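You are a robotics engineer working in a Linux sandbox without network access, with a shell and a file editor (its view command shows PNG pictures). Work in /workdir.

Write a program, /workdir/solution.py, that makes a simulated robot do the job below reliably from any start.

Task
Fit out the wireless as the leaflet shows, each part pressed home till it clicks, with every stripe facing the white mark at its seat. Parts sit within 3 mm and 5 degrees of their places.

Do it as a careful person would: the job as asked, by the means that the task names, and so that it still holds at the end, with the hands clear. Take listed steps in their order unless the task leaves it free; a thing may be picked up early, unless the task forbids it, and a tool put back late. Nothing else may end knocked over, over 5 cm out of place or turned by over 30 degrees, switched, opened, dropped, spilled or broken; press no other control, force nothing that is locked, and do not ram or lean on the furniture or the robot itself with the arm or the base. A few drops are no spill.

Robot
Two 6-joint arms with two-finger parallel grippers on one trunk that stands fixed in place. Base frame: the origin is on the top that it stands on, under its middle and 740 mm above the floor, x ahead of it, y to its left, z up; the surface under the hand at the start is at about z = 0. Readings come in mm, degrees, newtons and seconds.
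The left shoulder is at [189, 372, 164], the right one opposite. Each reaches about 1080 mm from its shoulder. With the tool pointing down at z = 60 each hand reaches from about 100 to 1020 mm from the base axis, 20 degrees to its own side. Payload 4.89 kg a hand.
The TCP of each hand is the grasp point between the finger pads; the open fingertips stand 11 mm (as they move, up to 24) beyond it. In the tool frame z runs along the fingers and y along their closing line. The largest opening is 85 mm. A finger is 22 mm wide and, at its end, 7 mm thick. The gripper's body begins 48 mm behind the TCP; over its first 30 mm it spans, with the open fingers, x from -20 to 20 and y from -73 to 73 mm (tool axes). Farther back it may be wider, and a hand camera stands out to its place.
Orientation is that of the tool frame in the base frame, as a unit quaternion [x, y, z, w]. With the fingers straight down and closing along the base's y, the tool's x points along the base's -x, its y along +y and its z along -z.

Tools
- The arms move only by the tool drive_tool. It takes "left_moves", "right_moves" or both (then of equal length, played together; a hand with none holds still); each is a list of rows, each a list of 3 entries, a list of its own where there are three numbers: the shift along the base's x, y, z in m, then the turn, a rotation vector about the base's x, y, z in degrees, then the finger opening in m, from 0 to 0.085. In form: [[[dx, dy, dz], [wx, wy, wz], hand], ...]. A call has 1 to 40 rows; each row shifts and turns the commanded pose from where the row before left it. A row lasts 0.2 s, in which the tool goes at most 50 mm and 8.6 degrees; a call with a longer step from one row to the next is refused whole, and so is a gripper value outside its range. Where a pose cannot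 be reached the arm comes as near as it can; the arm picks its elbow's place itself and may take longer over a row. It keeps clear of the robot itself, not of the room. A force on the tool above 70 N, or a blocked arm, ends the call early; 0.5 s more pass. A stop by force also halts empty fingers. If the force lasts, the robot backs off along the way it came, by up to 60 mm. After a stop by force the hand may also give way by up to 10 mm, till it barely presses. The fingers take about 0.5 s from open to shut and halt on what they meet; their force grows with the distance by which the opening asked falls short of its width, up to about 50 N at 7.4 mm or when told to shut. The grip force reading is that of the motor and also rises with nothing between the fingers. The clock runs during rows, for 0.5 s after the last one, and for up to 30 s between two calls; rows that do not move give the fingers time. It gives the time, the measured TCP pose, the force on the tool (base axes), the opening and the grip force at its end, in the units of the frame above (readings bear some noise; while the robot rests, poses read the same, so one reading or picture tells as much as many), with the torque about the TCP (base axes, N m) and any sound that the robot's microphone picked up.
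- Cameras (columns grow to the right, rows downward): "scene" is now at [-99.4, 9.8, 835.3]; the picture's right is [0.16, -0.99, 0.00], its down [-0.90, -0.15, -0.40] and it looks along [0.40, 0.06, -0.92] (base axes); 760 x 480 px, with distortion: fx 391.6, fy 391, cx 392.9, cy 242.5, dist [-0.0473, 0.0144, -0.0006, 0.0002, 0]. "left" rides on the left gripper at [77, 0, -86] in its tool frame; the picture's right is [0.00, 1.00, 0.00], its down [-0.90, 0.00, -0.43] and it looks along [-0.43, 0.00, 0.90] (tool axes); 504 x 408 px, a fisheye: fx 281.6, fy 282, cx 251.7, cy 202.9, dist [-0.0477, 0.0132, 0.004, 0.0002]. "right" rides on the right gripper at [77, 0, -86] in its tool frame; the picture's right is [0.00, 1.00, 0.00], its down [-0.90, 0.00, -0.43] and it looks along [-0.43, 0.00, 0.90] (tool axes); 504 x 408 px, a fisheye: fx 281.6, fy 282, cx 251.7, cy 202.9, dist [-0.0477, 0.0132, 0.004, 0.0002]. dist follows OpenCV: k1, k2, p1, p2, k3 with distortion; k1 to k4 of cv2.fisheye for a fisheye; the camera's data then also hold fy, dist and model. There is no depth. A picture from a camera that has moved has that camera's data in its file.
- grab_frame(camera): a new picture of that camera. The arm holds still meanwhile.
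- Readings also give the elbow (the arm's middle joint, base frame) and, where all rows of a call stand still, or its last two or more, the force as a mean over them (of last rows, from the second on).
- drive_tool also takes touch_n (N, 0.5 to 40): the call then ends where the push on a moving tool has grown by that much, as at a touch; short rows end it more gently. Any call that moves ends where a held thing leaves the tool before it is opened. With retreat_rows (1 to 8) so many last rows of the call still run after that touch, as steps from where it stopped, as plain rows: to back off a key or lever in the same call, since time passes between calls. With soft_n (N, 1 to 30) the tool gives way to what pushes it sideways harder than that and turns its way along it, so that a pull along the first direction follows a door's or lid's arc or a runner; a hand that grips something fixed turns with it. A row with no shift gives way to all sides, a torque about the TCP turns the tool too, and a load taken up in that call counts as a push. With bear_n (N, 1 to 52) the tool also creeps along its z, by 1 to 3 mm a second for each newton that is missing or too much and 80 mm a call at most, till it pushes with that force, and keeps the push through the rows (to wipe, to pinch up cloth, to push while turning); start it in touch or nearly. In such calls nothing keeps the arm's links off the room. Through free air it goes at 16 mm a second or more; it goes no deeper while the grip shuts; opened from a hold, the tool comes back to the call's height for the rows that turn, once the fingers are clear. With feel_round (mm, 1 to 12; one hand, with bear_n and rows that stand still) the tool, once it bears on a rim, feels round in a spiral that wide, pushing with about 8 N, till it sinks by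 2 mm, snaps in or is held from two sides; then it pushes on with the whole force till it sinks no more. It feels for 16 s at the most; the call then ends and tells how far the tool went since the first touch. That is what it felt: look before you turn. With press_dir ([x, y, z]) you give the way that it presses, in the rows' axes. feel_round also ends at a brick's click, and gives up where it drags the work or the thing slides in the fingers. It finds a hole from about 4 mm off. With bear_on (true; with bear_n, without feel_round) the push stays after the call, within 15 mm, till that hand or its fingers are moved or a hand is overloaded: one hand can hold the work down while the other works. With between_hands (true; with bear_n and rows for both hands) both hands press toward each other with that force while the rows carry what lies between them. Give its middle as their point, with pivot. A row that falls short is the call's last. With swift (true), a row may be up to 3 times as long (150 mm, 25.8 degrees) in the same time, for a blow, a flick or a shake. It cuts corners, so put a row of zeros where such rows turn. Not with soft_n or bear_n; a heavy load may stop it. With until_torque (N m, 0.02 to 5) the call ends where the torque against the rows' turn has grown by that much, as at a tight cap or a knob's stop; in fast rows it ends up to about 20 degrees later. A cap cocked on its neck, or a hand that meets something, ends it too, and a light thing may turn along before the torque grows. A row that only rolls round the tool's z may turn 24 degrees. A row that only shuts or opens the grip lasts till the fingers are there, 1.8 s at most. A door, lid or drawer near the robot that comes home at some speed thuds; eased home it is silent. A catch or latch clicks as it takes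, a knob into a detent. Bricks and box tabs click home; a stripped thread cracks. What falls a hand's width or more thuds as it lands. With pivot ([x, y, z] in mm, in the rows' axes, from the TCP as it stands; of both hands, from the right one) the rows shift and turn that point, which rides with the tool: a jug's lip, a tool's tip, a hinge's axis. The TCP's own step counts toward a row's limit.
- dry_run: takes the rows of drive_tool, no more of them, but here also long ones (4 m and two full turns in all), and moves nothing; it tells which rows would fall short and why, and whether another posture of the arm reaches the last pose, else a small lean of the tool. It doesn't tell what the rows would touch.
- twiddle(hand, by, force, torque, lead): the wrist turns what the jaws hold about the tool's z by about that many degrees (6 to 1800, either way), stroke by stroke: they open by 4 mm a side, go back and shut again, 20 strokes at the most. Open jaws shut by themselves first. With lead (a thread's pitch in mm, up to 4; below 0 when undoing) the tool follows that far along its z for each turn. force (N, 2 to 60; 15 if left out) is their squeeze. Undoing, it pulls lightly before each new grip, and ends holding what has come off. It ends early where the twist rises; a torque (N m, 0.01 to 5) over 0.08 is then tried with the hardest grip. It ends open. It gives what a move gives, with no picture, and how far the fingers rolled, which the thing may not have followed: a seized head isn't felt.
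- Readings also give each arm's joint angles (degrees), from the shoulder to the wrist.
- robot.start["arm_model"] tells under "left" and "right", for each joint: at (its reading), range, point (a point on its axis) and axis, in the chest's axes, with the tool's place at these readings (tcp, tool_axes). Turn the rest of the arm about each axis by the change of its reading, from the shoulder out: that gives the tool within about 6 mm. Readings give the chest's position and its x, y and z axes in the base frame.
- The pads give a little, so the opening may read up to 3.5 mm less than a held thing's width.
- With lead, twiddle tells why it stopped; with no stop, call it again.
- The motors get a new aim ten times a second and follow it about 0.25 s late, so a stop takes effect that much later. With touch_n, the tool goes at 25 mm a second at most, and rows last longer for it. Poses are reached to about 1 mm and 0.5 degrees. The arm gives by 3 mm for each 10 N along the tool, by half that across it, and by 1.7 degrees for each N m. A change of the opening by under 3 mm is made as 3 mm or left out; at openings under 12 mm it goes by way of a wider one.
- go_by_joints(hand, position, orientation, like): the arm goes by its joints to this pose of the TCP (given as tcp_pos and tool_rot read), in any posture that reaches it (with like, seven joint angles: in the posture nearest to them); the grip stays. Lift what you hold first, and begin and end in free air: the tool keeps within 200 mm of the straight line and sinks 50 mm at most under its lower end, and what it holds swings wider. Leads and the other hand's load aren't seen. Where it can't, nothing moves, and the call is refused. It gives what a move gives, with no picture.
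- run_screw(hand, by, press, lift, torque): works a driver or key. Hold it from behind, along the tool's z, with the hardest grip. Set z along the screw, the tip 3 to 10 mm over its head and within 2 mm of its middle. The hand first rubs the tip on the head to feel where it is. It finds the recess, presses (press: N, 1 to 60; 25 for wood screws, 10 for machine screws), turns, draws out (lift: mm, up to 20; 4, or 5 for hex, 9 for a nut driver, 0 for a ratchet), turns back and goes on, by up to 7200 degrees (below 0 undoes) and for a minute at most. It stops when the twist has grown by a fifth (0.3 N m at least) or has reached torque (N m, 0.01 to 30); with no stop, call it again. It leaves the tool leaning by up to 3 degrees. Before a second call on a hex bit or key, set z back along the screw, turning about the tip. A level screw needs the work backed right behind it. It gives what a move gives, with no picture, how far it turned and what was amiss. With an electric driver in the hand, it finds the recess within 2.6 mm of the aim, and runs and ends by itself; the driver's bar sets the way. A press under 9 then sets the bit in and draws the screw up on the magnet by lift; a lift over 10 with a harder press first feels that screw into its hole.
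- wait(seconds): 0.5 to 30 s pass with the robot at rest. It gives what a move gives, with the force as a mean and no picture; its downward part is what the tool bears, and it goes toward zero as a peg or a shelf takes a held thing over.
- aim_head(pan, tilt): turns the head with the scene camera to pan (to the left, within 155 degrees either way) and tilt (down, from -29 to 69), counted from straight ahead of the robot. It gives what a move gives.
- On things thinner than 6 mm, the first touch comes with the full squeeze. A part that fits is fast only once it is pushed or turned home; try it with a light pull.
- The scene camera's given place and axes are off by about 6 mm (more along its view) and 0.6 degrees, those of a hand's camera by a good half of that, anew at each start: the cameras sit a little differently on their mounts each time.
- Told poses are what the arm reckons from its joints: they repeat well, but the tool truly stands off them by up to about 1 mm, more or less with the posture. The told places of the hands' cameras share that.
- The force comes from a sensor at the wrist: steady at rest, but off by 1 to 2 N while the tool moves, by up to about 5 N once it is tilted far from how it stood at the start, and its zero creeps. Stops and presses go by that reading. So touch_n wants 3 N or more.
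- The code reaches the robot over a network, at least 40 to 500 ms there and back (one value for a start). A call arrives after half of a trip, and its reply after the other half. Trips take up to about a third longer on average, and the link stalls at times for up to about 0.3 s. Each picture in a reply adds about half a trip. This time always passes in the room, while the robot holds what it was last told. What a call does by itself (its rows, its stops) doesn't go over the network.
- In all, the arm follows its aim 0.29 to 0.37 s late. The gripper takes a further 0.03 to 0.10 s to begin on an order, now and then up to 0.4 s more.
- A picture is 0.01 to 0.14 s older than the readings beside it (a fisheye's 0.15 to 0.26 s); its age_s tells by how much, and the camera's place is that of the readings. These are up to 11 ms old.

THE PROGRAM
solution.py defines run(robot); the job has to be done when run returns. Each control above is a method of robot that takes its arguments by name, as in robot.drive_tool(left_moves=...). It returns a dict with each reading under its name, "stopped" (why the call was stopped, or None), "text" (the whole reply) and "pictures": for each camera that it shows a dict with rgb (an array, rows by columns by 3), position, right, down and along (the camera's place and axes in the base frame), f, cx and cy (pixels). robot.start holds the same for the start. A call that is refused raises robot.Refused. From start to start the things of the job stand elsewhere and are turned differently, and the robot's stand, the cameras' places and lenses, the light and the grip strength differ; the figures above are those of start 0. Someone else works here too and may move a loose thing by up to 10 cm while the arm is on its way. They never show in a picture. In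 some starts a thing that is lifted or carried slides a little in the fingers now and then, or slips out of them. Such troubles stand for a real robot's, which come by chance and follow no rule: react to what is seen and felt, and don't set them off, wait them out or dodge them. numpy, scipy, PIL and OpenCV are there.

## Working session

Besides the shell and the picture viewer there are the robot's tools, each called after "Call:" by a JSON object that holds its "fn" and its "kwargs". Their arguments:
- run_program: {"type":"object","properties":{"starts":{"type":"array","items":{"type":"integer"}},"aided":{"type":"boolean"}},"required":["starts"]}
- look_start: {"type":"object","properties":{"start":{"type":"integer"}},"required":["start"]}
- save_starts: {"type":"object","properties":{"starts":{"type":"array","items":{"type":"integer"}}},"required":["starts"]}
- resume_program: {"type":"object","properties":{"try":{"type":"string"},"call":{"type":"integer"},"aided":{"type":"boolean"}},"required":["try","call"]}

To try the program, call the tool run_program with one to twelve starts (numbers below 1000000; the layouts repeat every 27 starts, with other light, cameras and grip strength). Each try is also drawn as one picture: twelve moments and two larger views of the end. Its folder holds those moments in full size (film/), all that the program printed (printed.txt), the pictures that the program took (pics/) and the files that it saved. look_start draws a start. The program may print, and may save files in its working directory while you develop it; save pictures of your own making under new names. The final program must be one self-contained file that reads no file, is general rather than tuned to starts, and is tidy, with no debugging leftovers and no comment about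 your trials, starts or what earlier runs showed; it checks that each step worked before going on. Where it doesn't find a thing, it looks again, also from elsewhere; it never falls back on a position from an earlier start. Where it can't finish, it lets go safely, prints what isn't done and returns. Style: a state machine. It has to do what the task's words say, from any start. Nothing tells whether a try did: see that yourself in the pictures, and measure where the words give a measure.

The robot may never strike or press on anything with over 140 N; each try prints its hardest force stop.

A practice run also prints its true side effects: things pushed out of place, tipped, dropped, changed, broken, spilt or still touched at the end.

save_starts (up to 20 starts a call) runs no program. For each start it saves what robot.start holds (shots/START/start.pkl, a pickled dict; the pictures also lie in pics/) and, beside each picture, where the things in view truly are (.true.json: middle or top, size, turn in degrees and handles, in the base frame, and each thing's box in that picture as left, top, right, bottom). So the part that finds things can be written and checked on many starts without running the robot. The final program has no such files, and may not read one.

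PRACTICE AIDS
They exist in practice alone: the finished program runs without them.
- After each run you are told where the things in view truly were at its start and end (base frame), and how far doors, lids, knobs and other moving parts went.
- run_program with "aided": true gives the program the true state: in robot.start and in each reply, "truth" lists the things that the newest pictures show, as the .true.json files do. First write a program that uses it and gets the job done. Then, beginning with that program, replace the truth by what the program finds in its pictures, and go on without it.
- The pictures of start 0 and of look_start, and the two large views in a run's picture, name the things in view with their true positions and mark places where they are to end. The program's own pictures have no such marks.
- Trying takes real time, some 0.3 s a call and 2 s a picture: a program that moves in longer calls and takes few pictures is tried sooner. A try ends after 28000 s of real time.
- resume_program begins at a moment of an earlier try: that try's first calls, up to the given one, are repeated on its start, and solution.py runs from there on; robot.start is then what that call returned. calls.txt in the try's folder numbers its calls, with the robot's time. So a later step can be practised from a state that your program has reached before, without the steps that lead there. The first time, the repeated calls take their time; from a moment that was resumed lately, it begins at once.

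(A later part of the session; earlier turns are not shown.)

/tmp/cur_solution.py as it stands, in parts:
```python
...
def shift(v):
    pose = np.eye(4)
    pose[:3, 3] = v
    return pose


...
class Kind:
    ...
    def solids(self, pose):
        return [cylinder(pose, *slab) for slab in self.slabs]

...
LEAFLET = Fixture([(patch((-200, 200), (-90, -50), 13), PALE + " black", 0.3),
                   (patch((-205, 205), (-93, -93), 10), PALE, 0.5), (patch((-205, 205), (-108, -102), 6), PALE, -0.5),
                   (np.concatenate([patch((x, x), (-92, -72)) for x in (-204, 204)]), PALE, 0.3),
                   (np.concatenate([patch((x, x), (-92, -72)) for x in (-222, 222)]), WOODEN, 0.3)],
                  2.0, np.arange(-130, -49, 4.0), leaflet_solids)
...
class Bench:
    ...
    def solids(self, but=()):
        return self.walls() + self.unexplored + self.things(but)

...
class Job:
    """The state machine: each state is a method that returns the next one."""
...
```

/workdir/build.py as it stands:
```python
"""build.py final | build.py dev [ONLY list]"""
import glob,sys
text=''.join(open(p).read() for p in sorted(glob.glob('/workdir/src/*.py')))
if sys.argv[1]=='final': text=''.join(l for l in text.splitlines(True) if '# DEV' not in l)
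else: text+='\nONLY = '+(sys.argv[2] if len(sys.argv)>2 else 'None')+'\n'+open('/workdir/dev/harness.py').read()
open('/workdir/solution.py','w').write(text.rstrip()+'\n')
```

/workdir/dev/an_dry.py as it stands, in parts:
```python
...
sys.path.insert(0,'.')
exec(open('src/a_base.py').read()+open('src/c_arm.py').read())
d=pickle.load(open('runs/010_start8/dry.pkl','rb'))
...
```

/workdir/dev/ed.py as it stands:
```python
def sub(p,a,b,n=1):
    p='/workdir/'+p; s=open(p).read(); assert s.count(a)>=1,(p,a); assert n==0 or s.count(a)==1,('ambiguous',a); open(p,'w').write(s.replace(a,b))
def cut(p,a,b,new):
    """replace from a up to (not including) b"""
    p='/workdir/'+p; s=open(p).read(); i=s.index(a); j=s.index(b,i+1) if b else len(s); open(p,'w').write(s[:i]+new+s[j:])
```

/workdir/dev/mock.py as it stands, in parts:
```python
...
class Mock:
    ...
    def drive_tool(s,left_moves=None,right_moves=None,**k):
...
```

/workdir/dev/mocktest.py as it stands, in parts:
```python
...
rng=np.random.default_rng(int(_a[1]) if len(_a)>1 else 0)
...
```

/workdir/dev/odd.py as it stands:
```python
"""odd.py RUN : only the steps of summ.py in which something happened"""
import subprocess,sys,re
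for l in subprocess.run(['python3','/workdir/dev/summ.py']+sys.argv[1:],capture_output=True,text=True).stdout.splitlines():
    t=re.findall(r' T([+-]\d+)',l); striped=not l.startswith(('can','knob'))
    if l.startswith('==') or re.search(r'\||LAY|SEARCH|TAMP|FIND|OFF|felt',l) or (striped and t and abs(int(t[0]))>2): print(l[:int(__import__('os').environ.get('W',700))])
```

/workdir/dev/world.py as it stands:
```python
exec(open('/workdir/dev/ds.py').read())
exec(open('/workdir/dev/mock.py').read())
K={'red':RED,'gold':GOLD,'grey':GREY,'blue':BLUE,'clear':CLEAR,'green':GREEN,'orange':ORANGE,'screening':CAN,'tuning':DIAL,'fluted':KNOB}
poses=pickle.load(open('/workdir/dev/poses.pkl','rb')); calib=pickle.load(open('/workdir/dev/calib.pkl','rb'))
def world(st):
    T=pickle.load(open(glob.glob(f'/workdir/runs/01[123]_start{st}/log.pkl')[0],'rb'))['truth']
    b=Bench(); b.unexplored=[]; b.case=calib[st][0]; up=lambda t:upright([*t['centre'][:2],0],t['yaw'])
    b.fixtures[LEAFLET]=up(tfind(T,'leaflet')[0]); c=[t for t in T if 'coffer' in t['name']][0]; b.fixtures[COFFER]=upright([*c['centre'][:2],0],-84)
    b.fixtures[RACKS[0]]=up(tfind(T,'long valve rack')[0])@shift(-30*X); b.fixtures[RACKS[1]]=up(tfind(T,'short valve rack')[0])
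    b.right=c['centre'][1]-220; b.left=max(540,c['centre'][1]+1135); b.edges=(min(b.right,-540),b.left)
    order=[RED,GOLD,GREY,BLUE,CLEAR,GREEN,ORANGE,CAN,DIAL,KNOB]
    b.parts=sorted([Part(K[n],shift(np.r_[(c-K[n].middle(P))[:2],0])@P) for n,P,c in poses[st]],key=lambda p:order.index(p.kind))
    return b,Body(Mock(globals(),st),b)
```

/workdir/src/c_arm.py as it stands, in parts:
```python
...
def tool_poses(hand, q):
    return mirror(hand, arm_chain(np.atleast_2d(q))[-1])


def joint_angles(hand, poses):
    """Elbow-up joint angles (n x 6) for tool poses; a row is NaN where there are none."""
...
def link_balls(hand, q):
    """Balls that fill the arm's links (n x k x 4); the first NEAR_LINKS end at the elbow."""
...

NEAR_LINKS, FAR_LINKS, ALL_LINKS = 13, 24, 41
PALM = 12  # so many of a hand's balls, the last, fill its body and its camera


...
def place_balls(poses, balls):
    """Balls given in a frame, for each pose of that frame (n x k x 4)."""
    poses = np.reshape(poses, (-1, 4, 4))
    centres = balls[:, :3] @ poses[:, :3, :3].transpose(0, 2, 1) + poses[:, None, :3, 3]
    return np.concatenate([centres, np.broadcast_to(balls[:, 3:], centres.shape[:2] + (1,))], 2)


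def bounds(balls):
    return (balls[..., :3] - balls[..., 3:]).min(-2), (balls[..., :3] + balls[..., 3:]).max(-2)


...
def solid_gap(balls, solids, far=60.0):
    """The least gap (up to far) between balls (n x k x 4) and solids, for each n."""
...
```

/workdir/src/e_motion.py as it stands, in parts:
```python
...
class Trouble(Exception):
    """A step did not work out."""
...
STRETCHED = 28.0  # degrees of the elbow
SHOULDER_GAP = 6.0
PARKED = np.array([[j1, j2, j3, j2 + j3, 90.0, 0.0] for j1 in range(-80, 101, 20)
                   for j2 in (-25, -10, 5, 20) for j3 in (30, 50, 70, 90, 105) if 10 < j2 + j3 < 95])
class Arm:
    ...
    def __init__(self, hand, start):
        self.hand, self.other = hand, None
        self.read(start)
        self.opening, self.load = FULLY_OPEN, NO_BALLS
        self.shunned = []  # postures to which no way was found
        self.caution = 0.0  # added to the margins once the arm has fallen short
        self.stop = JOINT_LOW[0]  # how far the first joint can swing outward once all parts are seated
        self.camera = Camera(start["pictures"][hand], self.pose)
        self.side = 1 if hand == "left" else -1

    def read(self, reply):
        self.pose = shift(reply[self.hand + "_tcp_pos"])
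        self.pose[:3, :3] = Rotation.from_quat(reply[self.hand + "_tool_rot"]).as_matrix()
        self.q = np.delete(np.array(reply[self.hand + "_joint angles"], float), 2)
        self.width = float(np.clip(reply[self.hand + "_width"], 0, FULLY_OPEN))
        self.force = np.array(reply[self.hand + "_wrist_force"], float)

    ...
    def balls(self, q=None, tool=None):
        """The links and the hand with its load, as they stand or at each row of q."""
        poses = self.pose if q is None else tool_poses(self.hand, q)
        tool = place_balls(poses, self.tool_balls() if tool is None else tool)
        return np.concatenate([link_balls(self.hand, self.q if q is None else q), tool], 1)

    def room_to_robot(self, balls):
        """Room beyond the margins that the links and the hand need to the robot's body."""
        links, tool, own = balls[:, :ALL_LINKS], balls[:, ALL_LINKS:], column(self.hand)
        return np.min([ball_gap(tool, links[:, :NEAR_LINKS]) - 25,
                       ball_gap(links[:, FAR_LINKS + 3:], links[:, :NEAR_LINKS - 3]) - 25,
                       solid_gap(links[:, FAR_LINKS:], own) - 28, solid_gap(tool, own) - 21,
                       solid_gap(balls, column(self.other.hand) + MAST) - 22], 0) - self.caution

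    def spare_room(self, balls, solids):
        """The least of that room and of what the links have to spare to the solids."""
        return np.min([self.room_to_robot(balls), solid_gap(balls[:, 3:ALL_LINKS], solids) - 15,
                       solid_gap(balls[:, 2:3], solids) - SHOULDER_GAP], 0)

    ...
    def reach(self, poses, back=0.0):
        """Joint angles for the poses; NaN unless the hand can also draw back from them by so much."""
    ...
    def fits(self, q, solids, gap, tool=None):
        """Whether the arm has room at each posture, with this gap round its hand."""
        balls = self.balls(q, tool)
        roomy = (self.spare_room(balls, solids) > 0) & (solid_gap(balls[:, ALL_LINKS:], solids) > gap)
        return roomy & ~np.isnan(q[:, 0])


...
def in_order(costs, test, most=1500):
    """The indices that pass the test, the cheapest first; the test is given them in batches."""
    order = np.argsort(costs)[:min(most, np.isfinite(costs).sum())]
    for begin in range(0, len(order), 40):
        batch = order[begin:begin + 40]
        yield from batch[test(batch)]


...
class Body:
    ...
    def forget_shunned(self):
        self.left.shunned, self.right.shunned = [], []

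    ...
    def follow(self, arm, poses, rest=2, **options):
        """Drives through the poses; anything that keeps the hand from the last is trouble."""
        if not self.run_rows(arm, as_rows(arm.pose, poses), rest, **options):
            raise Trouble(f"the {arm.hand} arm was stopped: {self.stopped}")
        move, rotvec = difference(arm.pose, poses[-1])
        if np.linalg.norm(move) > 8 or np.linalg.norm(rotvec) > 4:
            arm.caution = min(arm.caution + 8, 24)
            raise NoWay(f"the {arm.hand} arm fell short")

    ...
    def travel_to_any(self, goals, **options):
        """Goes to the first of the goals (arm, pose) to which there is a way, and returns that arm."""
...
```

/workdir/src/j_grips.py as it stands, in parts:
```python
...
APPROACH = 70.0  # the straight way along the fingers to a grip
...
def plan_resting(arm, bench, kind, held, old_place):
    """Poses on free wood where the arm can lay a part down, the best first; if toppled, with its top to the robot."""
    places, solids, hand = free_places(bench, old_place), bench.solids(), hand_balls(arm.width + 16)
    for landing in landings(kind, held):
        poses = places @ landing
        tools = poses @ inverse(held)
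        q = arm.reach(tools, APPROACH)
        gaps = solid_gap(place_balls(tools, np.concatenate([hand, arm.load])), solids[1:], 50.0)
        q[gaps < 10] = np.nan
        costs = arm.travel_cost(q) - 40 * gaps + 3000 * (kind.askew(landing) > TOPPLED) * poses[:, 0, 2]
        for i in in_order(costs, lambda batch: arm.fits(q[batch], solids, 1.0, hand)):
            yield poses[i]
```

```bash
cd /workdir && python3 - <<'E'
exec(open('/workdir/dev/ed.py').read())
sub('src/e_motion.py','''SHOULDER_GAP = 6.0
''','''SHOULDER_GAP, LINK_GAP, WRIST_GAP = 6.0, 15.0, 42.0
''')
sub('src/e_motion.py','''solid_gap(balls[:, 3:ALL_LINKS], solids) - 15,
                       solid_gap(balls[:, 2:3], solids) - SHOULDER_GAP], 0)''','''solid_gap(balls[:, 3:ALL_LINKS], solids) - LINK_GAP,
                       solid_gap(balls[:, 2:3], solids) - SHOULDER_GAP,
                       solid_gap(balls[:, WRIST], solids) - WRIST_GAP], 0)''')
sub('src/c_arm.py','''NEAR_LINKS, FAR_LINKS, ALL_LINKS = 13, 24, 41
''','''NEAR_LINKS, FAR_LINKS, ALL_LINKS = 13, 24, 41
WRIST = slice(26, 29)  # the balls at the forearm's end
''')
sub('src/e_motion.py','''rest, **options):
            raise Trouble(f"the {arm.hand} arm was stopped''','''rest, **options):
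            arm.shunned.append(joint_angles(arm.hand, poses[-1])[0])
            raise Trouble(f"the {arm.hand} arm was stopped''')
sub('src/e_motion.py','self.shunned = []  # postures to which no way was found','self.shunned = []  # postures that were tried in vain')
sub('src/j_grips.py','''        q = arm.reach(tools, APPROACH)
        gaps = solid_gap(place_balls(tools, np.concatenate([hand, arm.load])), solids[1:], 50.0)
        q[gaps < 10] = np.nan
''','''        q, backed = arm.reach(tools, APPROACH), arm.reach(tools @ shift(-Z * APPROACH))
        gaps = solid_gap(place_balls(tools, np.concatenate([hand, arm.load])), solids[1:], 50.0)
        q[gaps < 10] = np.nan
''')
sub('src/j_grips.py','''        for i in in_order(costs, lambda batch: arm.fits(q[batch], solids, 1.0, hand)):
''','''        for i in in_order(costs, lambda k: arm.fits(q[k], solids, 1.0, hand) & arm.fits(backed[k], solids, 10, hand)):
''')
E
cat dev/mocktest.py | head -50; cat > dev/force_wrist.txt <<'E'
_fin = Job.finish
def probe(self, ST=ST, _fin=_fin):
  _fin(self); Job.now = 'probe'
  body, b = self.body, self.bench; rng = np.random.default_rng(1); n = 40000; high = 150; body.forget_shunned()
  for total in ((125, 160) if ST % 27 in (22, 5, 6, 1) else (160,)):
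    j2 = np.degrees(np.arccos(np.clip((high - 164 - 392 * np.cos(np.radians(total))) / 425, -1, 1)))
    q = np.column_stack([rng.uniform(-60, 70, n), np.full(n, j2), np.full(n, total - j2), rng.uniform(150, 229, n), rng.uniform(17, 163, n), rng.uniform(-170, 170, n)])
    goals = []
    for arm in body.arms:
        P = tool_poses(arm.hand, q); low = shift(-Z * 95) @ P; ql = joint_angles(arm.hand, low); ok = ~np.isnan(ql[:, 0]); ok[ok] = np.abs(ql[ok] - q[ok]).max(1) < 40
        idx = np.flatnonzero(ok)[:14000]; balls = arm.balls(ql[idx]); keep = bounds(balls[:, 34:])[0][:, 2] > 5; idx, balls = idx[keep], balls[keep]
        if not len(idx): continue
        keep = (solid_gap(balls[:, 3:], b.solids()[1:]) > 16) & (arm.room_to_robot(balls) > 0) & arm.fits(q[idx], b.solids(), 25) & (np.abs(balls[:, 26, 1] - b.fixtures[LEAFLET][1, 3]) < 560)
        goals += [(arm, P[i]) for i in idx[keep][:3]]
    print('probe', total, len(goals))
    try: arm = body.travel_to_any(iter(goals))
    except Trouble as t: print('probe', t); continue
    for i in range(45):
        w = link_balls(arm.hand, arm.q)[0, 26]; step = 10 if w[2] > 105 else 2
        r = body.robot.drive_tool(**{arm.hand + '_moves': [[[0, 0, -step / 1000], [0, 0, 0], .05]] + [[[0, 0, 0], [0, 0, 0], .05]] * 2}); arm.read(r)
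        press = [l for l in r['text'].splitlines() if 'hardest press' in l or 'short' in l]
        print('wrist z', round(link_balls(arm.hand, arm.q)[0, 26, 2], 1), 'sum', round(arm.q[1] + arm.q[2]), np.round(arm.q), r['stopped'], press)
        if r['stopped']: break
    return None
  return None
Job.finish = probe
E
cp dev/force_wrist.txt dev/force.py; (timeout 560 python3 dev/mocktest.py "list(range(0,14))" 1 > /tmp/m0.txt 2>&1 &) ; timeout 560 python3 dev/mocktest.py "list(range(14,27))" 1 > /tmp/m1.txt 2>&1; sleep 20; cut -c1-250 /tmp/m0.txt /tmp/m1.txt
```

```text
import sys
_a=sys.argv[1:]; sys.argv=sys.argv[:1]
exec(open('/workdir/dev/world.py').read())
import collections
rng=np.random.default_rng(int(_a[1]) if len(_a)>1 else 0)
Bench.find_parts_near=lambda self,view,point,*a,**k:[p for p in self.loose_parts() if p.pose is not None]
Hold.refit=lambda self,*a:rng.choice([1,0.5],p=[.9,.1])
Hold.swung=lambda *a:[]
best_fit=lambda k,s,g,*a:(1,g[0])
Part.shows_in=lambda *a:True
Job.centre_key=lambda self:None
Lookout.case_stayed=lambda *a:True
class V: pass
Body.look=lambda self,arm:(setattr(self.robot,'t',self.robot.t+1),V())[1]
mouth_darkness=lambda *a:rng.choice([0,1.])
_take=take
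def take(body,arm,kind,grip,from_top):
    body.robot.hold[arm.hand]=grip.width-.4; return _take(body,arm,kind,grip,from_top)
def measure(body,hold):
    for r in present(body,hold.arm,hold.kind.hold-foot_height(hold.kind)-12,[150,180]): body.roll(hold.arm,r); body.look(hold.arm)
    if hold.kind.striped:
        body.roll(hold.arm,rng.uniform(-165,165))
        if not hold.stripe_known: hold.pose=hold.pose@turn(Z*rng.uniform(0,360)); hold.stripe_known=True
dial_turned=lambda views,pose:(pose,1)
fit_outline=lambda k,s,p,*a,**kw:(p,1)
stripe_off=lambda *a:0
shade_round=lambda v,p,a:np.zeros(len(a))
def lower(self): self.body.feel(self.hold.arm,self.over_seat(0),5); self.body.heard='snap'; self.free_force=np.zeros(3); return self.press
Job.lower=lower
import os
if os.environ.get('DBG'):
    _r=Body.route
    def route(self,arm,goal,mind):
        w=_r(self,arm,goal,mind)
        if w is None:
            b=arm.balls(np.array([arm.q,goal])); S=self.bench.solids(); bb=arm.balls(joint_line(arm.q,goal,80)); __builtins__.print(np.round(arm.spare_room(bb,S)),np.round(solid_gap(bb[:,41:],S)),np.round(solid_gap(bb[:,3:41],S)),self.bench.right)
            __builtins__.print('noroute',arm.hand,mind,np.round(arm.q),np.round(goal),np.round(tool_poses(arm.hand,goal)[0,:3,3]),np.round(arm.spare_room(b,S)),np.round(solid_gap(b[:,41:],S)),np.round(ball_gap(b,arm.other.balls())),np.round(arm.other.q))
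        return w
    Body.route=route
    _t=Body.travel
    def travel(self,arm,goal,*a,**k):
        try: return _t(self,arm,goal,*a,**k)
        except NoWay:
            q=joint_angles(arm.hand,goal); __builtins__.print('noway',arm.hand,np.round(q),np.round(ball_gap(arm.balls(q),arm.other.balls())),np.round(arm.other.q)); raise
    Body.travel=travel
cpu=collections.Counter(); cnt=collections.Counter(); sim=collections.Counter()
_p=print
for st in eval(_a[0]):
    b,body=world(st); job=Job(body.robot); job.bench,job.body=b,body; job.lookout=Lookout(body,b); msgs=[]
    for a in body.arms: b.make_room_for(a.balls()[0]); body.glide(a,shift(Z*(370-a.pose[2,3]))@a.pose)
0 t822 cpu42 [] ['red valve:pass_to_top:the red valve is not plainly seen in the hand']
1 t964 cpu54 [] ['gold valve:lay_down', 'green coil:pass_back', 'orange coil:pass_back x2', 'orange coil:pass_back:the orange coil is not plainly seen in the hand']
2 t848 cpu45 [] ['green coil:pass_back']
3 t822 cpu43 [] []
4 t894 cpu80 [] ['blue valve:lay_down', 'orange coil:pass_to_top:the orange coil is not plainly seen in the hand']
5 t1000 cpu51 [] ['red valve:pass_back', 'gold valve:lay_down', "can:pass_to_top:the hands can't meet", 'can:lay_down x2', 'can:pass_to_top:the can is not plainly seen in the hand']
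6 t815 cpu36 [] []
7 t950 cpu44 [] ['knob:lay_down', 'dial:lay_down', 'can:lay_down', 'clear valve:lay_down', "grey valve:find_in_hand:the other camera can't get a look at the part"]
8 t773 cpu35 [] []
9 t947 cpu48 [] ['blue valve:pass_to_top:the blue valve is not plainly seen in the hand', 'orange coil:pass_to_top:the orange coil is not plainly seen in the hand', 'can:pass_to_top:the can is not plainly seen in the hand']
14 t825 cpu44 [] ['red valve:pass_to_top:the red valve is not plainly seen in the hand']
15 t829 cpu43 [] ['can:pass_to_top:the can is not plainly seen in the hand']
16 t794 cpu37 [] []
17 t790 cpu42 [] []
18 t838 cpu29 [] ['green coil:pass_to_top:the green coil is not plainly seen in the hand']
19 t782 cpu33 [] []
20 t806 cpu37 [] []
21 t842 cpu34 [] ['green coil:pass_to_top:the green coil is not plainly seen in the hand']
22 t862 cpu38 [] ['red valve:pass_to_top:the red valve is not plainly seen in the hand', 'blue valve:pass_to_top:the blue valve is not plainly seen in the hand', 'green coil:pass_to_top:the green coil is not plainly seen in the hand']
23 t781 cpu31 [] []
24 t902 cpu47 [] ['red valve:lay_down', 'grey valve:pass_to_top:the grey valve is not plainly seen in the hand']
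25 t802 cpu42 [] ['gold valve:pass_to_top:the gold valve is not plainly seen in the hand']
26 t892 cpu49 [] ['gold valve:pass_to_top:the gold valve is not plainly seen in the hand', 'can:pass_to_top:the can is not plainly seen in the hand']
{'plan_ahead': (169, 0.01, 0.0), 'next_step': (169, 0.0, 0.0), 'approach': (157, 0.85, 9.3), 'grasp': (157, 0.27, 8.3), 'pass_to_top': (128, 0.56, 19.2), 'recover': (11, 0.01, 1.2), 'find_in_hand': (22, 0.86, 16.4), 'measure': (117, 0.53, 17.2), 'com
```

```bash
cd /workdir && grep -n "cur_solution" dev/ds.py; (timeout 500 python3 dev/mocktest.py "[10,11,12,13,5,7]" 2 > /tmp/m0.txt 2>&1 &); sleep 8; sed -i 's/= 6.0, 15.0, 42.0/= 6.0, 15.0, 15.0/' src/e_motion.py; (timeout 500 python3 dev/mocktest.py "[1,4,5,7]" 1 > /tmp/m1.txt 2>&1 &); sleep 8;  sed -i 's/= 6.0, 15.0, 15.0/= 6.0, 15.0, 42.0/' src/e_motion.py; grep -n "WRIST_GAP =" src/e_motion.py; sleep 300; cut -c1-250 /tmp/m0.txt /tmp/m1.txt
```

```text
4:open('/tmp/cur_solution.py','w').write(_src)
5:exec(compile(_src,'/tmp/cur_solution.py','exec'))
27:SHOULDER_GAP, LINK_GAP, WRIST_GAP = 6.0, 15.0, 42.0
10 t840 cpu39 [] ['orange coil:pass_to_top:the orange coil is not plainly seen in the hand']
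11 t876 cpu56 [] ['green coil:pass_back']
12 t826 cpu30 [] []
13 t923 cpu35 [] ['red valve:pass_back', 'gold valve:pass_back']
5 t942 cpu37 [] ['gold valve:lay_down', 'blue valve:pass_to_top:the blue valve is not plainly seen in the hand', 'can:pass_to_top:the can is not plainly seen in the hand', "can:pass_to_top:the hands can't meet", 'can:lay_down']
7 t988 cpu35 [] ['knob:lay_down', 'dial:lay_down', 'can:lay_down', 'clear valve:lay_down', 'clear valve:pass_back']
{'plan_ahead': (78, 0.01, 0.0), 'next_step': (82, 0.0, 0.0), 'approach': (78, 1.07, 9.7), 'grasp': (78, 0.25, 8.4), 'pass_to_top': (62, 0.42, 18.9), 'measure': (58, 0.41, 17.5), 'come_over_seat': (76, 0.5, 7.4), 'lower': (72, 0.0, 2.0), 'press': (72,
1 t927 cpu52 [] ['red valve:pass_to_top:the red valve is not plainly seen in the hand', 'gold valve:lay_down', 'gold valve:pass_back', 'can:pass_to_top:the can is not plainly seen in the hand']
4 t787 cpu58 [] ['blue valve:lay_down']
5 t952 cpu44 [] ['gold valve:lay_down', "green coil:measure:the other camera can't get a look at the part", 'green coil:pass_back', 'orange coil:pass_to_top:the orange coil is not plainly seen in the hand', "can:pass_to_top:the hands can't meet", 'ca
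7 t1002 cpu31 [] ['knob:lay_down', 'dial:lay_down', 'can:lay_down', 'clear valve:lay_down', 'green coil:pass_back x2', 'green coil:pass_back:the green coil is not plainly seen in the hand']
{'plan_ahead': (52, 0.01, 0.0), 'next_step': (56, 0.0, 0.0), 'approach': (56, 1.04, 9.4), 'grasp': (56, 0.58, 8.2), 'pass_to_top': (43, 0.43, 18.6), 'recover': (6, 0.0, 1.2), 'find_in_hand': (5, 0.37, 13.4), 'measure': (41, 0.56, 17.3), 'come_over_se
```

```bash
cd /workdir && python3 build.py dev && python3 -m py_compile solution.py; pgrep -fa mocktest
```

```text
(no output)
```

Call:
{"fn": "run_program", "kwargs": {"starts": [184,162,163,164,166,167,168,169], "aided": true}}

```text
start 184: the program ran to its end; ended at 1472 s after 632 calls; force stops 0; side effects: none; picture: runs/044_start184/film.png
truly, at the start (base frame, mm): wireless case middle [316.0, 80.0, 33.0], turned -175.0 degrees; red valve middle [486.0, 280.0, 15.0], turned 43.0 degrees; gold valve middle [247.0, 526.0, 15.0], turned -160.0 degrees; grey valve middle [344.0, 273.0, 18.0], turned -6.0 degrees; clear valve middle [451.0, -179.0, 19.0], turned 147.0 degrees; blue valve middle [259.0, -397.0, 17.0], turned -57.0 degrees; green coil middle [428.0, 310.0, 15.0], turned 179.0 degrees; screening can middle [81.0, 156.0, 22.0], turned 123.0 degrees; orange coil middle [374.0, -225.0, 15.0], turned 49.0 degrees; screening can middle [308.0, -87.0, 22.0], turned -146.0 degrees; fluted knob middle [355.0, 357.0, 9.0], turned 96.0 degrees; fluted knob middle [369.0, -306.0, 9.0], turned 7.0 degrees; tuning dial middle [493.0, -293.0, 11.0], turned 0.0 degrees; wireless leaflet middle [625.0, 35.0, 133.0], turned -90.0 degrees; long valve rack middle [266.0, 350.0, 11.0], turned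 -90.0 degrees
truly, at the end (base frame, mm): wireless case middle [316.0, 80.0, 33.0], turned -175.0 degrees; red valve middle [440.0, 39.0, 97.0], turned -175.0 degrees; gold valve middle [381.0, 34.0, 101.0], turned -176.0 degrees; grey valve middle [321.0, 28.0, 104.0], turned -175.0 degrees; clear valve middle [261.0, 23.0, 107.0], turned -175.0 degrees; blue valve middle [201.0, 18.0, 102.0], turned -175.0 degrees; screening can middle [193.0, 109.0, 88.0], turned -15.0 degrees; orange coil middle [193.0, 109.0, 84.0], turned -175.0 degrees; screening can middle [432.0, 130.0, 88.0], turned -55.0 degrees; fluted knob middle [372.0, 130.0, 63.0], turned 159.0 degrees; fluted knob middle [253.0, 120.0, 63.0], turned 119.0 degrees; tuning dial middle [313.0, 120.0, 65.0], turned -176.0 degrees; coffer lid middle [645.0, -425.0, 59.0], turned to -0.0 degrees (shut 0.0, open 100.0); spares coffer middle [646.0, -425.0, 28.0], turned -84.0 degrees; wireless leaflet middle [625.0, 35.0, 133.0], turned -90.0 degrees; short valve rack middle [266.0, -265.0, 11.0], turned -90.0 degrees
truly, parts that move: coffer lid turns from 0 (shut) to 100 (open) degrees: -0 at the start, -0 to -0 on the way, -0 at the end
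end 1427.9 cpu 86 MB 367

start 162: the program ran to its end; ended at 1525 s after 635 calls; force stops 0; side effects: none; picture: runs/044_start162/film.png
truly, at the start (base frame, mm): wireless case middle [336.0, 135.0, 33.0], turned -90.0 degrees; red valve middle [195.0, 508.0, 15.0], turned 22.0 degrees; gold valve middle [320.0, 346.0, 15.0], turned 13.0 degrees; grey valve middle [267.0, 610.0, 21.0], turned 56.0 degrees; clear valve middle [426.0, -360.0, 19.0], turned 66.0 degrees; blue valve middle [149.0, 164.0, 17.0], turned -154.0 degrees; green coil middle [401.0, 453.0, 15.0], turned 109.0 degrees; screening can middle [171.0, 269.0, 22.0], turned 114.0 degrees; orange coil middle [391.0, -251.0, 15.0], turned -88.0 degrees; screening can middle [417.0, -163.0, 22.0], turned 108.0 degrees; fluted knob middle [157.0, 353.0, 9.0], turned -176.0 degrees; fluted knob middle [139.0, -44.0, 9.0], turned 81.0 degrees; tuning dial middle [118.0, -276.0, 11.0], turned 154.0 degrees; wireless leaflet middle [606.0, 204.0, 133.0], turned -97.0 degrees; stall preserve middle [491.0, 1026.0, 53.0], turned -91.0 degrees; long valve rack middle [266.0, 450.0, 11.0], turned -90.0 degrees
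truly, at the end (base frame, mm): wireless case middle [336.0, 135.0, 33.0], turned -90.0 degrees; red valve middle [388.0, 255.0, 97.0], turned -90.0 degrees; gold valve middle [388.0, 195.0, 101.0], turned -90.0 degrees; grey valve middle [388.0, 135.0, 104.0], turned -90.0 degrees; clear valve middle [388.0, 75.0, 107.0], turned -91.0 degrees; blue valve middle [388.0, 15.0, 102.0], turned -90.0 degrees; screening can middle [296.0, 255.0, 88.0], turned -130.0 degrees; screening can middle [296.0, 15.0, 88.0], turned 110.0 degrees; fluted knob middle [291.0, 195.0, 63.0], turned 159.0 degrees; fluted knob middle [291.0, 75.0, 63.0], turned 64.0 degrees; tuning dial middle [296.0, 135.0, 65.0], turned -91.0 degrees; long valve rack middle [266.0, 450.0, 11.0], turned -90.0 degrees; wireless leaflet middle [606.0, 204.0, 133.0], turned -97.0 degrees; stall preserve middle [491.0, 1026.0, 53.0], turned -91.0 degrees
truly, parts that move: coffer lid turns from 0 (shut) to 100 (open) degrees: -0 at the start, -0 to -0 on the way, -0 at the end
end 1485.5 cpu 71 MB 332

start 163: the program ran to its end; ended at 1601 s after 632 calls; force stops 0; side effects: none; picture: runs/044_start163/film.png
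truly, at the start (base frame, mm): wireless case middle [297.0, -67.0, 33.0], turned -28.0 degrees; red valve middle [152.0, 254.0, 15.0], turned -33.0 degrees; gold valve middle [253.0, 173.0, 15.0], turned -10.0 degrees; grey valve middle [425.0, 308.0, 18.0], turned 108.0 degrees; clear valve middle [292.0, -509.0, 19.0], turned -67.0 degrees; blue valve middle [324.0, -448.0, 17.0], turned 23.0 degrees; green coil middle [469.0, 252.0, 16.0], turned 26.0 degrees; screening can middle [330.0, 196.0, 22.0], turned 152.0 degrees; orange coil middle [390.0, -350.0, 15.0], turned 48.0 degrees; screening can middle [399.0, -280.0, 22.0], turned 152.0 degrees; fluted knob middle [286.0, 371.0, 9.0], turned -68.0 degrees; fluted knob middle [443.0, -473.0, 9.0], turned -3.0 degrees; tuning dial middle [532.0, -309.0, 11.0], turned -52.0 degrees; wireless leaflet middle [622.0, -36.0, 133.0], turned -88.0 degrees; coffer lid middle [645.0, -525.0, 59.0], turned to -0.0 degrees (shut 0.0, open 100.0); spares coffer middle [646.0, -525.0, 28.0], turned -84.0 degrees
truly, at the end (base frame, mm): wireless case middle [297.0, -67.0, 33.0], turned -28.0 degrees; red valve middle [215.0, 35.0, 97.0], turned -28.0 degrees; gold valve middle [268.0, 7.0, 101.0], turned -28.0 degrees; grey valve middle [321.0, -22.0, 104.0], turned -27.0 degrees; clear valve middle [374.0, -50.0, 107.0], turned -28.0 degrees; blue valve middle [427.0, -78.0, 102.0], turned -28.0 degrees; screening can middle [172.0, -47.0, 88.0], turned -59.0 degrees; screening can middle [384.0, -159.0, 88.0], turned 92.0 degrees; fluted knob middle [223.0, -79.0, 63.0], turned -68.0 degrees; tuning dial middle [278.0, -103.0, 65.0], turned -27.0 degrees; long valve rack middle [209.0, 226.0, 11.0], turned -91.0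 degrees; stall preserve middle [491.0, 826.0, 53.0], turned -91.0 degrees
truly, parts that move: coffer lid turns from 0 (shut) to 100 (open) degrees: -0 at the start, -0 to -0 on the way, -0 at the end
end 1553.9 cpu 96 MB 364

start 164: the program ran to its end; ended at 1230 s after 613 calls; force stops 0; side effects: none; picture: runs/044_start164/film.png
truly, at the start (base frame, mm): wireless case middle [361.0, 107.0, 33.0], turned -93.0 degrees; red valve middle [204.0, 486.0, 15.0], turned -123.0 degrees; gold valve middle [182.0, 300.0, 15.0], turned -38.0 degrees; grey valve middle [246.0, 637.0, 18.0], turned 129.0 degrees; clear valve middle [192.0, -124.0, 19.0], turned -13.0 degrees; blue valve middle [179.0, -34.0, 17.0], turned -98.0 degrees; green coil middle [408.0, 362.0, 15.0], turned -44.0 degrees; screening can middle [468.0, 540.0, 22.0], turned 44.0 degrees; orange coil middle [391.0, -149.0, 15.0], turned 2.0 degrees; screening can middle [268.0, -343.0, 22.0], turned 158.0 degrees; fluted knob middle [372.0, 451.0, 9.0], turned -107.0 degrees; fluted knob middle [479.0, -185.0, 9.0], turned 137.0 degrees; tuning dial middle [158.0, -256.0, 11.0], turned 16.0 degrees; wireless leaflet middle [590.0, 98.0, 133.0], turned -92.0 degrees; coffer lid middle [645.0, -325.0, 59.0], turned to -0.0 degrees (shut 0.0, open 100.0); spares coffer middle [646.0, -325.0, 28.0], turned -84.0 degrees
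truly, at the end (base frame, mm): wireless case middle [360.0, 108.0, 33.0], turned -93.0 degrees; red valve middle [418.0, 225.0, 97.0], turned -93.0 degrees; gold valve middle [415.0, 165.0, 101.0], turned -93.0 degrees; grey valve middle [412.0, 105.0, 104.0], turned -93.0 degrees; clear valve middle [409.0, 45.0, 107.0], turned -92.0 degrees; blue valve middle [406.0, -15.0, 102.0], turned -92.0 degrees; screening can middle [326.0, 230.0, 88.0], turned -132.0 degrees; screening can middle [314.0, -10.0, 88.0], turned 5.0 degrees; fluted knob middle [318.0, 170.0, 63.0], turned -150.0 degrees; fluted knob middle [312.0, 50.0, 63.0], turned 127.0 degrees; tuning dial middle [320.0, 110.0, 65.0], turned -93.0 degrees; long valve rack middle [275.0, 501.0, 11.0], turned -90.0 degrees; stall preserve middle [491.0, 1026.0, 53.0], turned -91.0 degrees
truly, parts that move: coffer lid turns from 0 (shut) to 100 (open) degrees: -0 at the start, -0 to -0 on the way, -0 at the end
end 1198.6 cpu 66 MB 308

start 166: the program ran to its end; ended at 1317 s after 637 calls; force stops 0; side effects: none; picture: runs/044_start166/film.png
truly, at the start (base frame, mm): wireless case middle [308.0, 97.0, 33.0], turned 9.0 degrees; red valve middle [271.0, 273.0, 15.0], turned 46.0 degrees; gold valve middle [491.0, 320.0, 15.0], turned 134.0 degrees; grey valve middle [193.0, 604.0, 18.0], turned 141.0 degrees; clear valve middle [335.0, -294.0, 19.0], turned -97.0 degrees; blue valve middle [96.0, -171.0, 17.0], turned -158.0 degrees; green coil middle [334.0, 447.0, 15.0], turned -29.0 degrees; screening can middle [413.0, 334.0, 22.0], turned 143.0 degrees; orange coil middle [428.0, -350.0, 15.0], turned -14.0 degrees; screening can middle [407.0, -73.0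, 22.0], turned 4.0 degrees; fluted knob middle [462.0, 420.0, 9.0], turned 31.0 degrees; fluted knob middle [417.0, -133.0, 9.0], turned -143.0 degrees; tuning dial middle [429.0, -214.0, 11.0], turned 68.0 degrees; wireless leaflet middle [626.0, 116.0, 133.0], turned -91.0 degrees
truly, at the end (base frame, mm): wireless case middle [308.0, 97.0, 33.0], turned 9.0 degrees; red valve middle [181.0, 130.0, 97.0], turned 9.0 degrees; gold valve middle [241.0, 139.0, 101.0], turned 9.0 degrees; grey valve middle [300.0, 149.0, 104.0], turned 9.0 degrees; clear valve middle [359.0, 158.0, 107.0], turned 8.0 degrees; blue valve middle [419.0, 167.0, 102.0], turned 8.0 degrees; screening can middle [433.0, 76.0, 88.0], turned -40.0 degrees; screening can middle [196.0, 39.0, 88.0], turned 160.0 degrees; fluted knob middle [374.0, 62.0, 63.0], turned -52.0 degrees; fluted knob middle [256.0, 44.0, 63.0], turned 147.0 degrees; tuning dial middle [314.0, 58.0, 65.0], turned 9.0 degrees; long valve rack middle [232.0, 472.0, 11.0], turned -98.0 degrees; stall preserve middle [491.0, 1026.0, 53.0], turned -91.0 degrees
truly, parts that move: coffer lid turns from 0 (shut) to 100 (open) degrees: -0 at the start, -0 to -0 on the way, -0 at the end
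end 1283.3 cpu 68 MB 333

start 167: the program ran to its end; ended at 1539 s after 666 calls; force stops 0; side effects: none; picture: runs/044_start167/film.png
truly, at the start (base frame, mm): wireless case middle [253.0, 50.0, 33.0], turned 15.0 degrees; red valve middle [335.0, 261.0, 15.0], turned 72.0 degrees; gold valve middle [281.0, 183.0, 15.0], turned -77.0 degrees; grey valve middle [329.0, 468.0, 18.0], turned -47.0 degrees; clear valve middle [441.0, -178.0, 19.0], turned 9.0 degrees; blue valve middle [367.0, -142.0, 17.0], turned -4.0 degrees; green coil middle [431.0, 354.0, 16.0], turned 21.0 degrees; screening can middle [142.0, 531.0, 22.0], turned 52.0 degrees; orange coil middle [198.0, -411.0, 15.0], turned 96.0 degrees; screening can middle [301.0, -194.0, 22.0], turned 89.0 degrees; fluted knob middle [93.0, 255.0, 9.0], turned -173.0 degrees; fluted knob middle [456.0, -381.0, 9.0], turned -22.0 degrees; tuning dial middle [363.0, -307.0, 11.0], turned -105.0 degrees; coffer lid middle [595.0, -425.0, 59.0], turned to -0.0 degrees (shut 0.0, open 100.0); spares coffer middle [596.0, -425.0, 28.0], turned -84.0 degrees; wireless leaflet middle [582.0, 9.0, 133.0], turned -90.0 degrees
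truly, at the end (base frame, mm): wireless case middle [253.0, 50.0, 33.0], turned 15.0 degrees; red valve middle [123.0, 68.0, 97.0], turned 16.0 degrees; gold valve middle [181.0, 84.0, 101.0], turned 14.0 degrees; grey valve middle [239.0, 100.0, 104.0], turned 16.0 degrees; clear valve middle [297.0, 116.0, 107.0], turned 14.0 degrees; blue valve middle [355.0, 132.0, 102.0], turned 15.0 degrees; screening can middle [379.0, 43.0, 88.0], turned -154.0 degrees; screening can middle [148.0, -21.0, 88.0], turned 6.0 degrees; fluted knob middle [207.0, -9.0, 63.0], turned 134.0 degrees; fluted knob middle [323.0, 23.0, 63.0], turned 31.0 degrees; tuning dial middle [264.0, 11.0, 65.0], turned 17.0 degrees; coffer lid middle [595.0, -425.0, 59.0], turned to -0.0 degrees (shut 0.0, open 100.0); spares coffer middle [596.0, -425.0, 28.0], turned -84.0 degrees; short valve rack middle [216.0, -265.0, 11.0], turned -90.0 degrees
truly, parts that move: coffer lid turns from 0 (shut) to 100 (open) degrees: -0 at the start, -0 to -0 on the way, -0 at the end
end 1498.1 cpu 100 MB 367

start 168: the program ran to its end; ended at 1336 s after 641 calls; force stops 0; side effects: none; picture: runs/044_start168/film.png
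truly, at the start (base frame, mm): wireless case middle [344.0, -186.0, 33.0], turned -91.0 degrees; red valve middle [170.0, 336.0, 15.0], turned 67.0 degrees; gold valve middle [390.0, 234.0, 15.0], turned -77.0 degrees; grey valve middle [162.0, 262.0, 18.0], turned 161.0 degrees; clear valve middle [500.0, -406.0, 19.0], turned 169.0 degrees; blue valve middle [323.0, -486.0, 17.0], turned 179.0 degrees; green coil middle [336.0, 92.0, 15.0], turned 37.0 degrees; screening can middle [141.0, 167.0, 22.0], turned 76.0 degrees; orange coil middle [619.0, -480.0, 15.0], turned 82.0 degrees; screening can middle [340.0, -410.0, 22.0], turned 58.0 degrees; fluted knob middle [143.0, 22.0, 9.0], turned -122.0 degrees; fluted knob middle [174.0, -341.0, 9.0], turned 120.0 degrees; tuning dial middle [409.0, -519.0, 11.0], turned 33.0 degrees; wireless leaflet middle [629.0, -85.0, 133.0], turned -90.0 degrees; coffer lid middle [646.0, -625.0, 59.0], turned to -0.0 degrees (shut 0.0, open 100.0); short valve rack middle [266.0, -465.0, 11.0], turned -90.0 degrees
truly, at the end (base frame, mm): wireless case middle [343.0, -186.0, 33.0], turned -91.0 degrees; red valve middle [397.0, -67.0, 97.0], turned -91.0 degrees; gold valve middle [396.0, -127.0, 101.0], turned -91.0 degrees; grey valve middle [395.0, -187.0, 104.0], turned -90.0 degrees; clear valve middle [394.0, -247.0, 107.0], turned -91.0 degrees; blue valve middle [393.0, -307.0, 102.0], turned -91.0 degrees; screening can middle [305.0, -66.0, 88.0], turned -81.0 degrees; screening can middle [301.0, -306.0, 88.0], turned -1.0 degrees; fluted knob middle [299.0, -126.0, 63.0], turned -144.0 degrees; fluted knob middle [297.0, -245.0, 63.0], turned 168.0 degrees; tuning dial middle [303.0, -186.0, 65.0],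 turned -90.0 degrees; wireless leaflet middle [629.0, -85.0, 133.0], turned -90.0 degrees; long valve rack middle [234.0, 183.0, 11.0], turned -80.0 degrees
truly, parts that move: coffer lid turns from 0 (shut) to 100 (open) degrees: -0 at the start, -0 to -0 on the way, -0 at the end
end 1299.3 cpu 95 MB 353

start 169: the program ran to its end; ended at 1557 s after 746 calls; force stops 0; side effects: none; picture: runs/044_start169/film.png
truly, at the start (base frame, mm): wireless case middle [273.0, -178.0, 33.0], turned 91.0 degrees; red valve middle [385.0, 130.0, 15.0], turned -50.0 degrees; gold valve middle [208.0, 119.0, 15.0], turned 163.0 degrees; grey valve middle [173.0, 261.0, 18.0], turned -146.0 degrees; clear valve middle [536.0, -577.0, 19.0], turned -161.0 degrees; blue valve middle [482.0, -149.0, 17.0], turned 79.0 degrees; green coil middle [273.0, 311.0, 15.0], turned 49.0 degrees; screening can middle [403.0, 38.0, 22.0], turned 18.0 degrees; orange coil middle [482.0, -304.0, 15.0], turned 115.0 degrees; screening can middle [387.0, -466.0, 22.0], turned -68.0 degrees; fluted knob middle [431.0, 179.0, 9.0], turned 17.0 degrees; fluted knob middle [186.0, -572.0, 9.0], turned 123.0 degrees; tuning dial middle [295.0, -614.0, 11.0], turned 87.0 degrees; short valve rack middle [266.0, -465.0, 11.0], turned -90.0 degrees; wireless leaflet middle [625.0, -165.0, 133.0], turned -90.0 degrees; long valve rack middle [266.0, 150.0, 11.0], turned -90.0 degrees
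truly, at the end (base frame, mm): wireless case middle [273.0, -178.0, 33.0], turned 91.0 degrees; red valve middle [223.0, -298.0, 97.0], turned 91.0 degrees; gold valve middle [222.0, -238.0, 101.0], turned 91.0 degrees; grey valve middle [221.0, -178.0, 104.0], turned 91.0 degrees; clear valve middle [220.0, -118.0, 107.0], turned 91.0 degrees; blue valve middle [219.0, -58.0, 102.0], turned 92.0 degrees; screening can middle [311.0, -57.0, 88.0], turned -109.0 degrees; screening can middle [315.0, -297.0, 88.0], turned -60.0 degrees; fluted knob middle [319.0, -237.0, 63.0], turned 53.0 degrees; fluted knob middle [317.0, -117.0, 63.0], turned 14.0 degrees; tuning dial middle [313.0, -177.0, 65.0], turned 91.0 degrees; long valve rack middle [266.0, 150.0, 11.0], turned -90.0 degrees; stall preserve middle [491.0, 726.0, 53.0], turned -91.0 degrees
truly, parts that move: coffer lid turns from 0 (shut) to 100 (open) degrees: -0 at the start, -0 to -0 on the way, -0 at the end
end 1525.1 cpu 80 MB 333
```

```bash
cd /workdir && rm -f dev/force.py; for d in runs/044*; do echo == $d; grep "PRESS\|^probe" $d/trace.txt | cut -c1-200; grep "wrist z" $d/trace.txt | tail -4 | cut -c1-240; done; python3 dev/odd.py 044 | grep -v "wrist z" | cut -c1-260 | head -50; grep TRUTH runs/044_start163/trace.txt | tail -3
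```

```text
== runs/044_start162
probe 160 6
wrist z 70.5 sum 171 [ -14.   46.  125.  224.  139. -121.] None []
wrist z 68.6 sum 171 [ -14.   47.  125.  225.  139. -121.] None []
wrist z 68.0 sum 171 [ -14.   47.  125.  225.  139. -121.] None ['hardest press of base, trunk or arm so far: 45 N']
wrist z 68.6 sum 171 [ -14.   47.  125.  225.  140. -121.] stopped in row 3 (left hand): the arm was blocked (forearm on something outside); the commanded pose is now the measured one ['hardest press of base, trunk or arm so far: 89 N']
== runs/044_start163
probe 125 3
wrist z 65.9 sum 131 [ 59.  68.  63. 214.  95. -78.] None ['hardest press of base, trunk or arm so far: 32 N']
wrist z 65.7 sum 131 [ 59.  68.  63. 214.  95. -78.] None ['hardest press of base, trunk or arm so far: 41 N']
wrist z 65.7 sum 131 [ 59.  68.  63. 214.  95. -78.] None ['hardest press of base, trunk or arm so far: 57 N']
wrist z 65.5 sum 131 [ 59.  68.  62. 214.  95. -78.] stopped in row 2 (right hand): the arm was blocked (forearm on something outside); the commanded pose is now the measured one ['hardest press of base, trunk or arm so far: 80 N']
== runs/044_start164
probe 160 6
wrist z 71.6 sum 171 [ -14.   46.  125.  224.  139. -121.] None []
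wrist z 69.7 sum 171 [ -14.   46.  125.  225.  139. -121.] None []
wrist z 68.5 sum 171 [ -14.   47.  125.  225.  139. -121.] None ['hardest press of base, trunk or arm so far: 34 N']
wrist z 80.2 sum 170 [ -14.   45.  125.  224.  139. -121.] stopped in row 3 (left hand): the arm was blocked (forearm on something outside); the commanded pose is now the measured one ['hardest press of base, trunk or arm so far: 75 N']
== runs/044_start166
probe 160 6
wrist z 70.5 sum 171 [ -14.   46.  125.  225.  140. -121.] None []
wrist z 68.6 sum 171 [ -14.   47.  125.  225.  140. -121.] None []
wrist z 68.0 sum 171 [ -14.   47.  125.  225.  140. -121.] None ['hardest press of base, trunk or arm so far: 62 N']
wrist z 79.8 sum 170 [ -14.   45.  125.  224.  140. -121.] stopped in row 3 (left hand): the arm was blocked (forearm on something outside); the commanded pose is now the measured one ['hardest press of base, trunk or arm so far: 81 N']
== runs/044_start167
probe 125 3
wrist z 65.9 sum 131 [ 59.  68.  63. 214.  95. -78.] None []
wrist z 65.7 sum 131 [ 59.  68.  63. 214.  95. -78.] None ['hardest press of base, trunk or arm so far: 43 N']
wrist z 65.7 sum 131 [ 59.  68.  63. 214.  95. -78.] None ['hardest press of base, trunk or arm so far: 57 N']
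wrist z 65.5 sum 131 [ 59.  68.  62. 214.  95. -78.] stopped in row 3 (left hand): the arm was blocked (forearm on something outside); the commanded pose is now the measured one ['hardest press of base, trunk or arm so far: 75 N']
== runs/044_start168
probe 125 3
wrist z 65.3 sum 131 [ 55.  68.  63. 211. 149. 105.] None []
wrist z 65.3 sum 131 [ 55.  68.  63. 211. 149. 105.] None ['hardest press of base, trunk or arm so far: 42 N']
wrist z 65.3 sum 131 [ 55.  68.  63. 211. 149. 105.] None ['hardest press of base, trunk or arm so far: 59 N']
wrist z 66.4 sum 131 [ 55.  68.  63. 211. 149. 105.] stopped in row 3 (right hand): the arm was blocked (forearm on something outside); the commanded pose is now the measured one ['hardest press of base, trunk or arm so far: 71 N']
== runs/044_start169
probe 160 6
wrist z 71.6 sum 171 [ 18.  46. 125. 220. 160. 130.] None []
wrist z 69.2 sum 171 [ 18.  46. 125. 221. 160. 130.] None []
wrist z 68.5 sum 171 [ 18.  47. 125. 221. 160. 130.] None ['hardest press of base, trunk or arm so far: 41 N']
wrist z 79.6 sum 170 [ 18.  45. 125. 220. 160. 130.] stopped in row 3 (left hand): the arm was blocked (forearm on something outside); the commanded pose is now the measured one ['hardest press of base, trunk or arm so far: 80 N']
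== runs/044_start184
probe 125 3
wrist z 65.2 sum 131 [ 53.  68.  63. 208. 136. 166.] None ['hardest press of base, trunk or arm so far: 34 N']
wrist z 65.0 sum 131 [ 53.  68.  62. 208. 136. 166.] None ['hardest press of base, trunk or arm so far: 57 N']
wrist z 65.5 sum 131 [ 53.  68.  62. 209. 136. 166.] None ['hardest press of base, trunk or arm so far: 68 N']
wrist z 66.0 sum 131 [ 53.  68.  62. 209. 136. 166.] stopped in row 2 (left hand): the arm was blocked (forearm on something outside); the commanded pose is now the measured one ['hardest press of base, trunk or arm so far: 77 N']
== 044_start162
red va #18 |#20 SHORT right hand out of reach, approached as far as the arm can: row 2 (row 2: the arm would meet the other arm; short b| |#22 SHORT right hand out of reach, approached as far as the arm can: row 10 (row 10: the arm would meet the other arm; sh
grey v #40 r0.47 FIND_IN_HAND |#42 found 0.74 7| s h1.6 K0.3 F21.8 i-0.1 T+0
clear  #65 s h2.2 K0.6 TAMP F27.8 i-1.3 T-1
== 044_start163
gold v #30 LAY_DOWN s h4.1 K-0.1 F25.5 i-0.4 T+0
can    #99 r0.53 h15.6 h15.6 felt -0.1 [ 0.8 -1.2] snap i0.0 T-31
can    #111 h15.9 h15.9 felt 0.0 [0.4 0.5] snap i0.0/0.53 T+120
== 044_start164
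can    #105 LAY_DOWN h1.1 i0.0 T+98
== 044_start166
red va #17 s h18.0 h18.0 felt 5.9 [ 0.1 -2.4] K-0.4 F36.3 i-0.4 T+0
== 044_start167
gold v #29 LAY_DOWN s h2.4 K0.2 F38.1 i-1.3 T-2
orange #86 |#88 pass_to_top: the hands touched| FIND_IN_HAND |#90 found 0.75 2| s h2.9 K0.2 F24.3 i-0.4 T+0
dial   #124 |#125 grasp: the fingers missed the dial| h9.4 h1.4 sk 2.8 [ 0.2 -0.1 2.5] a-1.2 F31. i2.0 T+2
knob   #132 h1.1 TAMP F38.1 i0.0 T+119
== 044_start168
red va #17 |#18 SHORT right hand out of reach, approached as far as the arm can: row 2 (row 2: the arm would meet the robot's body; shor| r0.37 |#19 pass_to_top: the red valve is not plainly seen in the hand| FIND_IN_HAND |#21 found 0.88 21| s0.47 h1.9 K0.7 F3
dial   #122 h9.4 h8.6 felt 0.8 [-1.1 1.7] sk 0.9 [-0.7 -0.4 2.9] a-2.8 a-0.3 F30.9 i0.5 T+0
knob   #134 h9.3 h1.9 TAMP F31.6 i0.0 T-101
== 044_start169
knob   #18 LAY_DOWN
dial   #20 LAY_DOWN
can    #22 LAY_DOWN
clear  #24 LAY_DOWN
green  #97 |#98 STOP stopped in row 5 (right hand): the held thing left the tool; the commanded pose is now the measured one 940.2| |#98 grasp: a part slipped out of the right hand| SEARCH |#98 fallen [261. 323.  16.] -> [262. 323.  17.] 0.84 6| s h2.2 K0.9 F2
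== 044_start184
red va #18 |#19 grasp: the fingers missed the red valve| s h2.3 K-0.9 F31.6 i-0.7 T+0
knob   #132 h0.4 TAMP F35.2 i0.0 T-66
   TRUTH [ 1.  -0.2  0.5] yaw 1.0 tilt 0
   TRUTH [ 0.3 -0.3  0. ] yaw -39.0 tilt 0
   TRUTH [ 0.2 -0.   0. ] yaw 66.0 tilt 0
```

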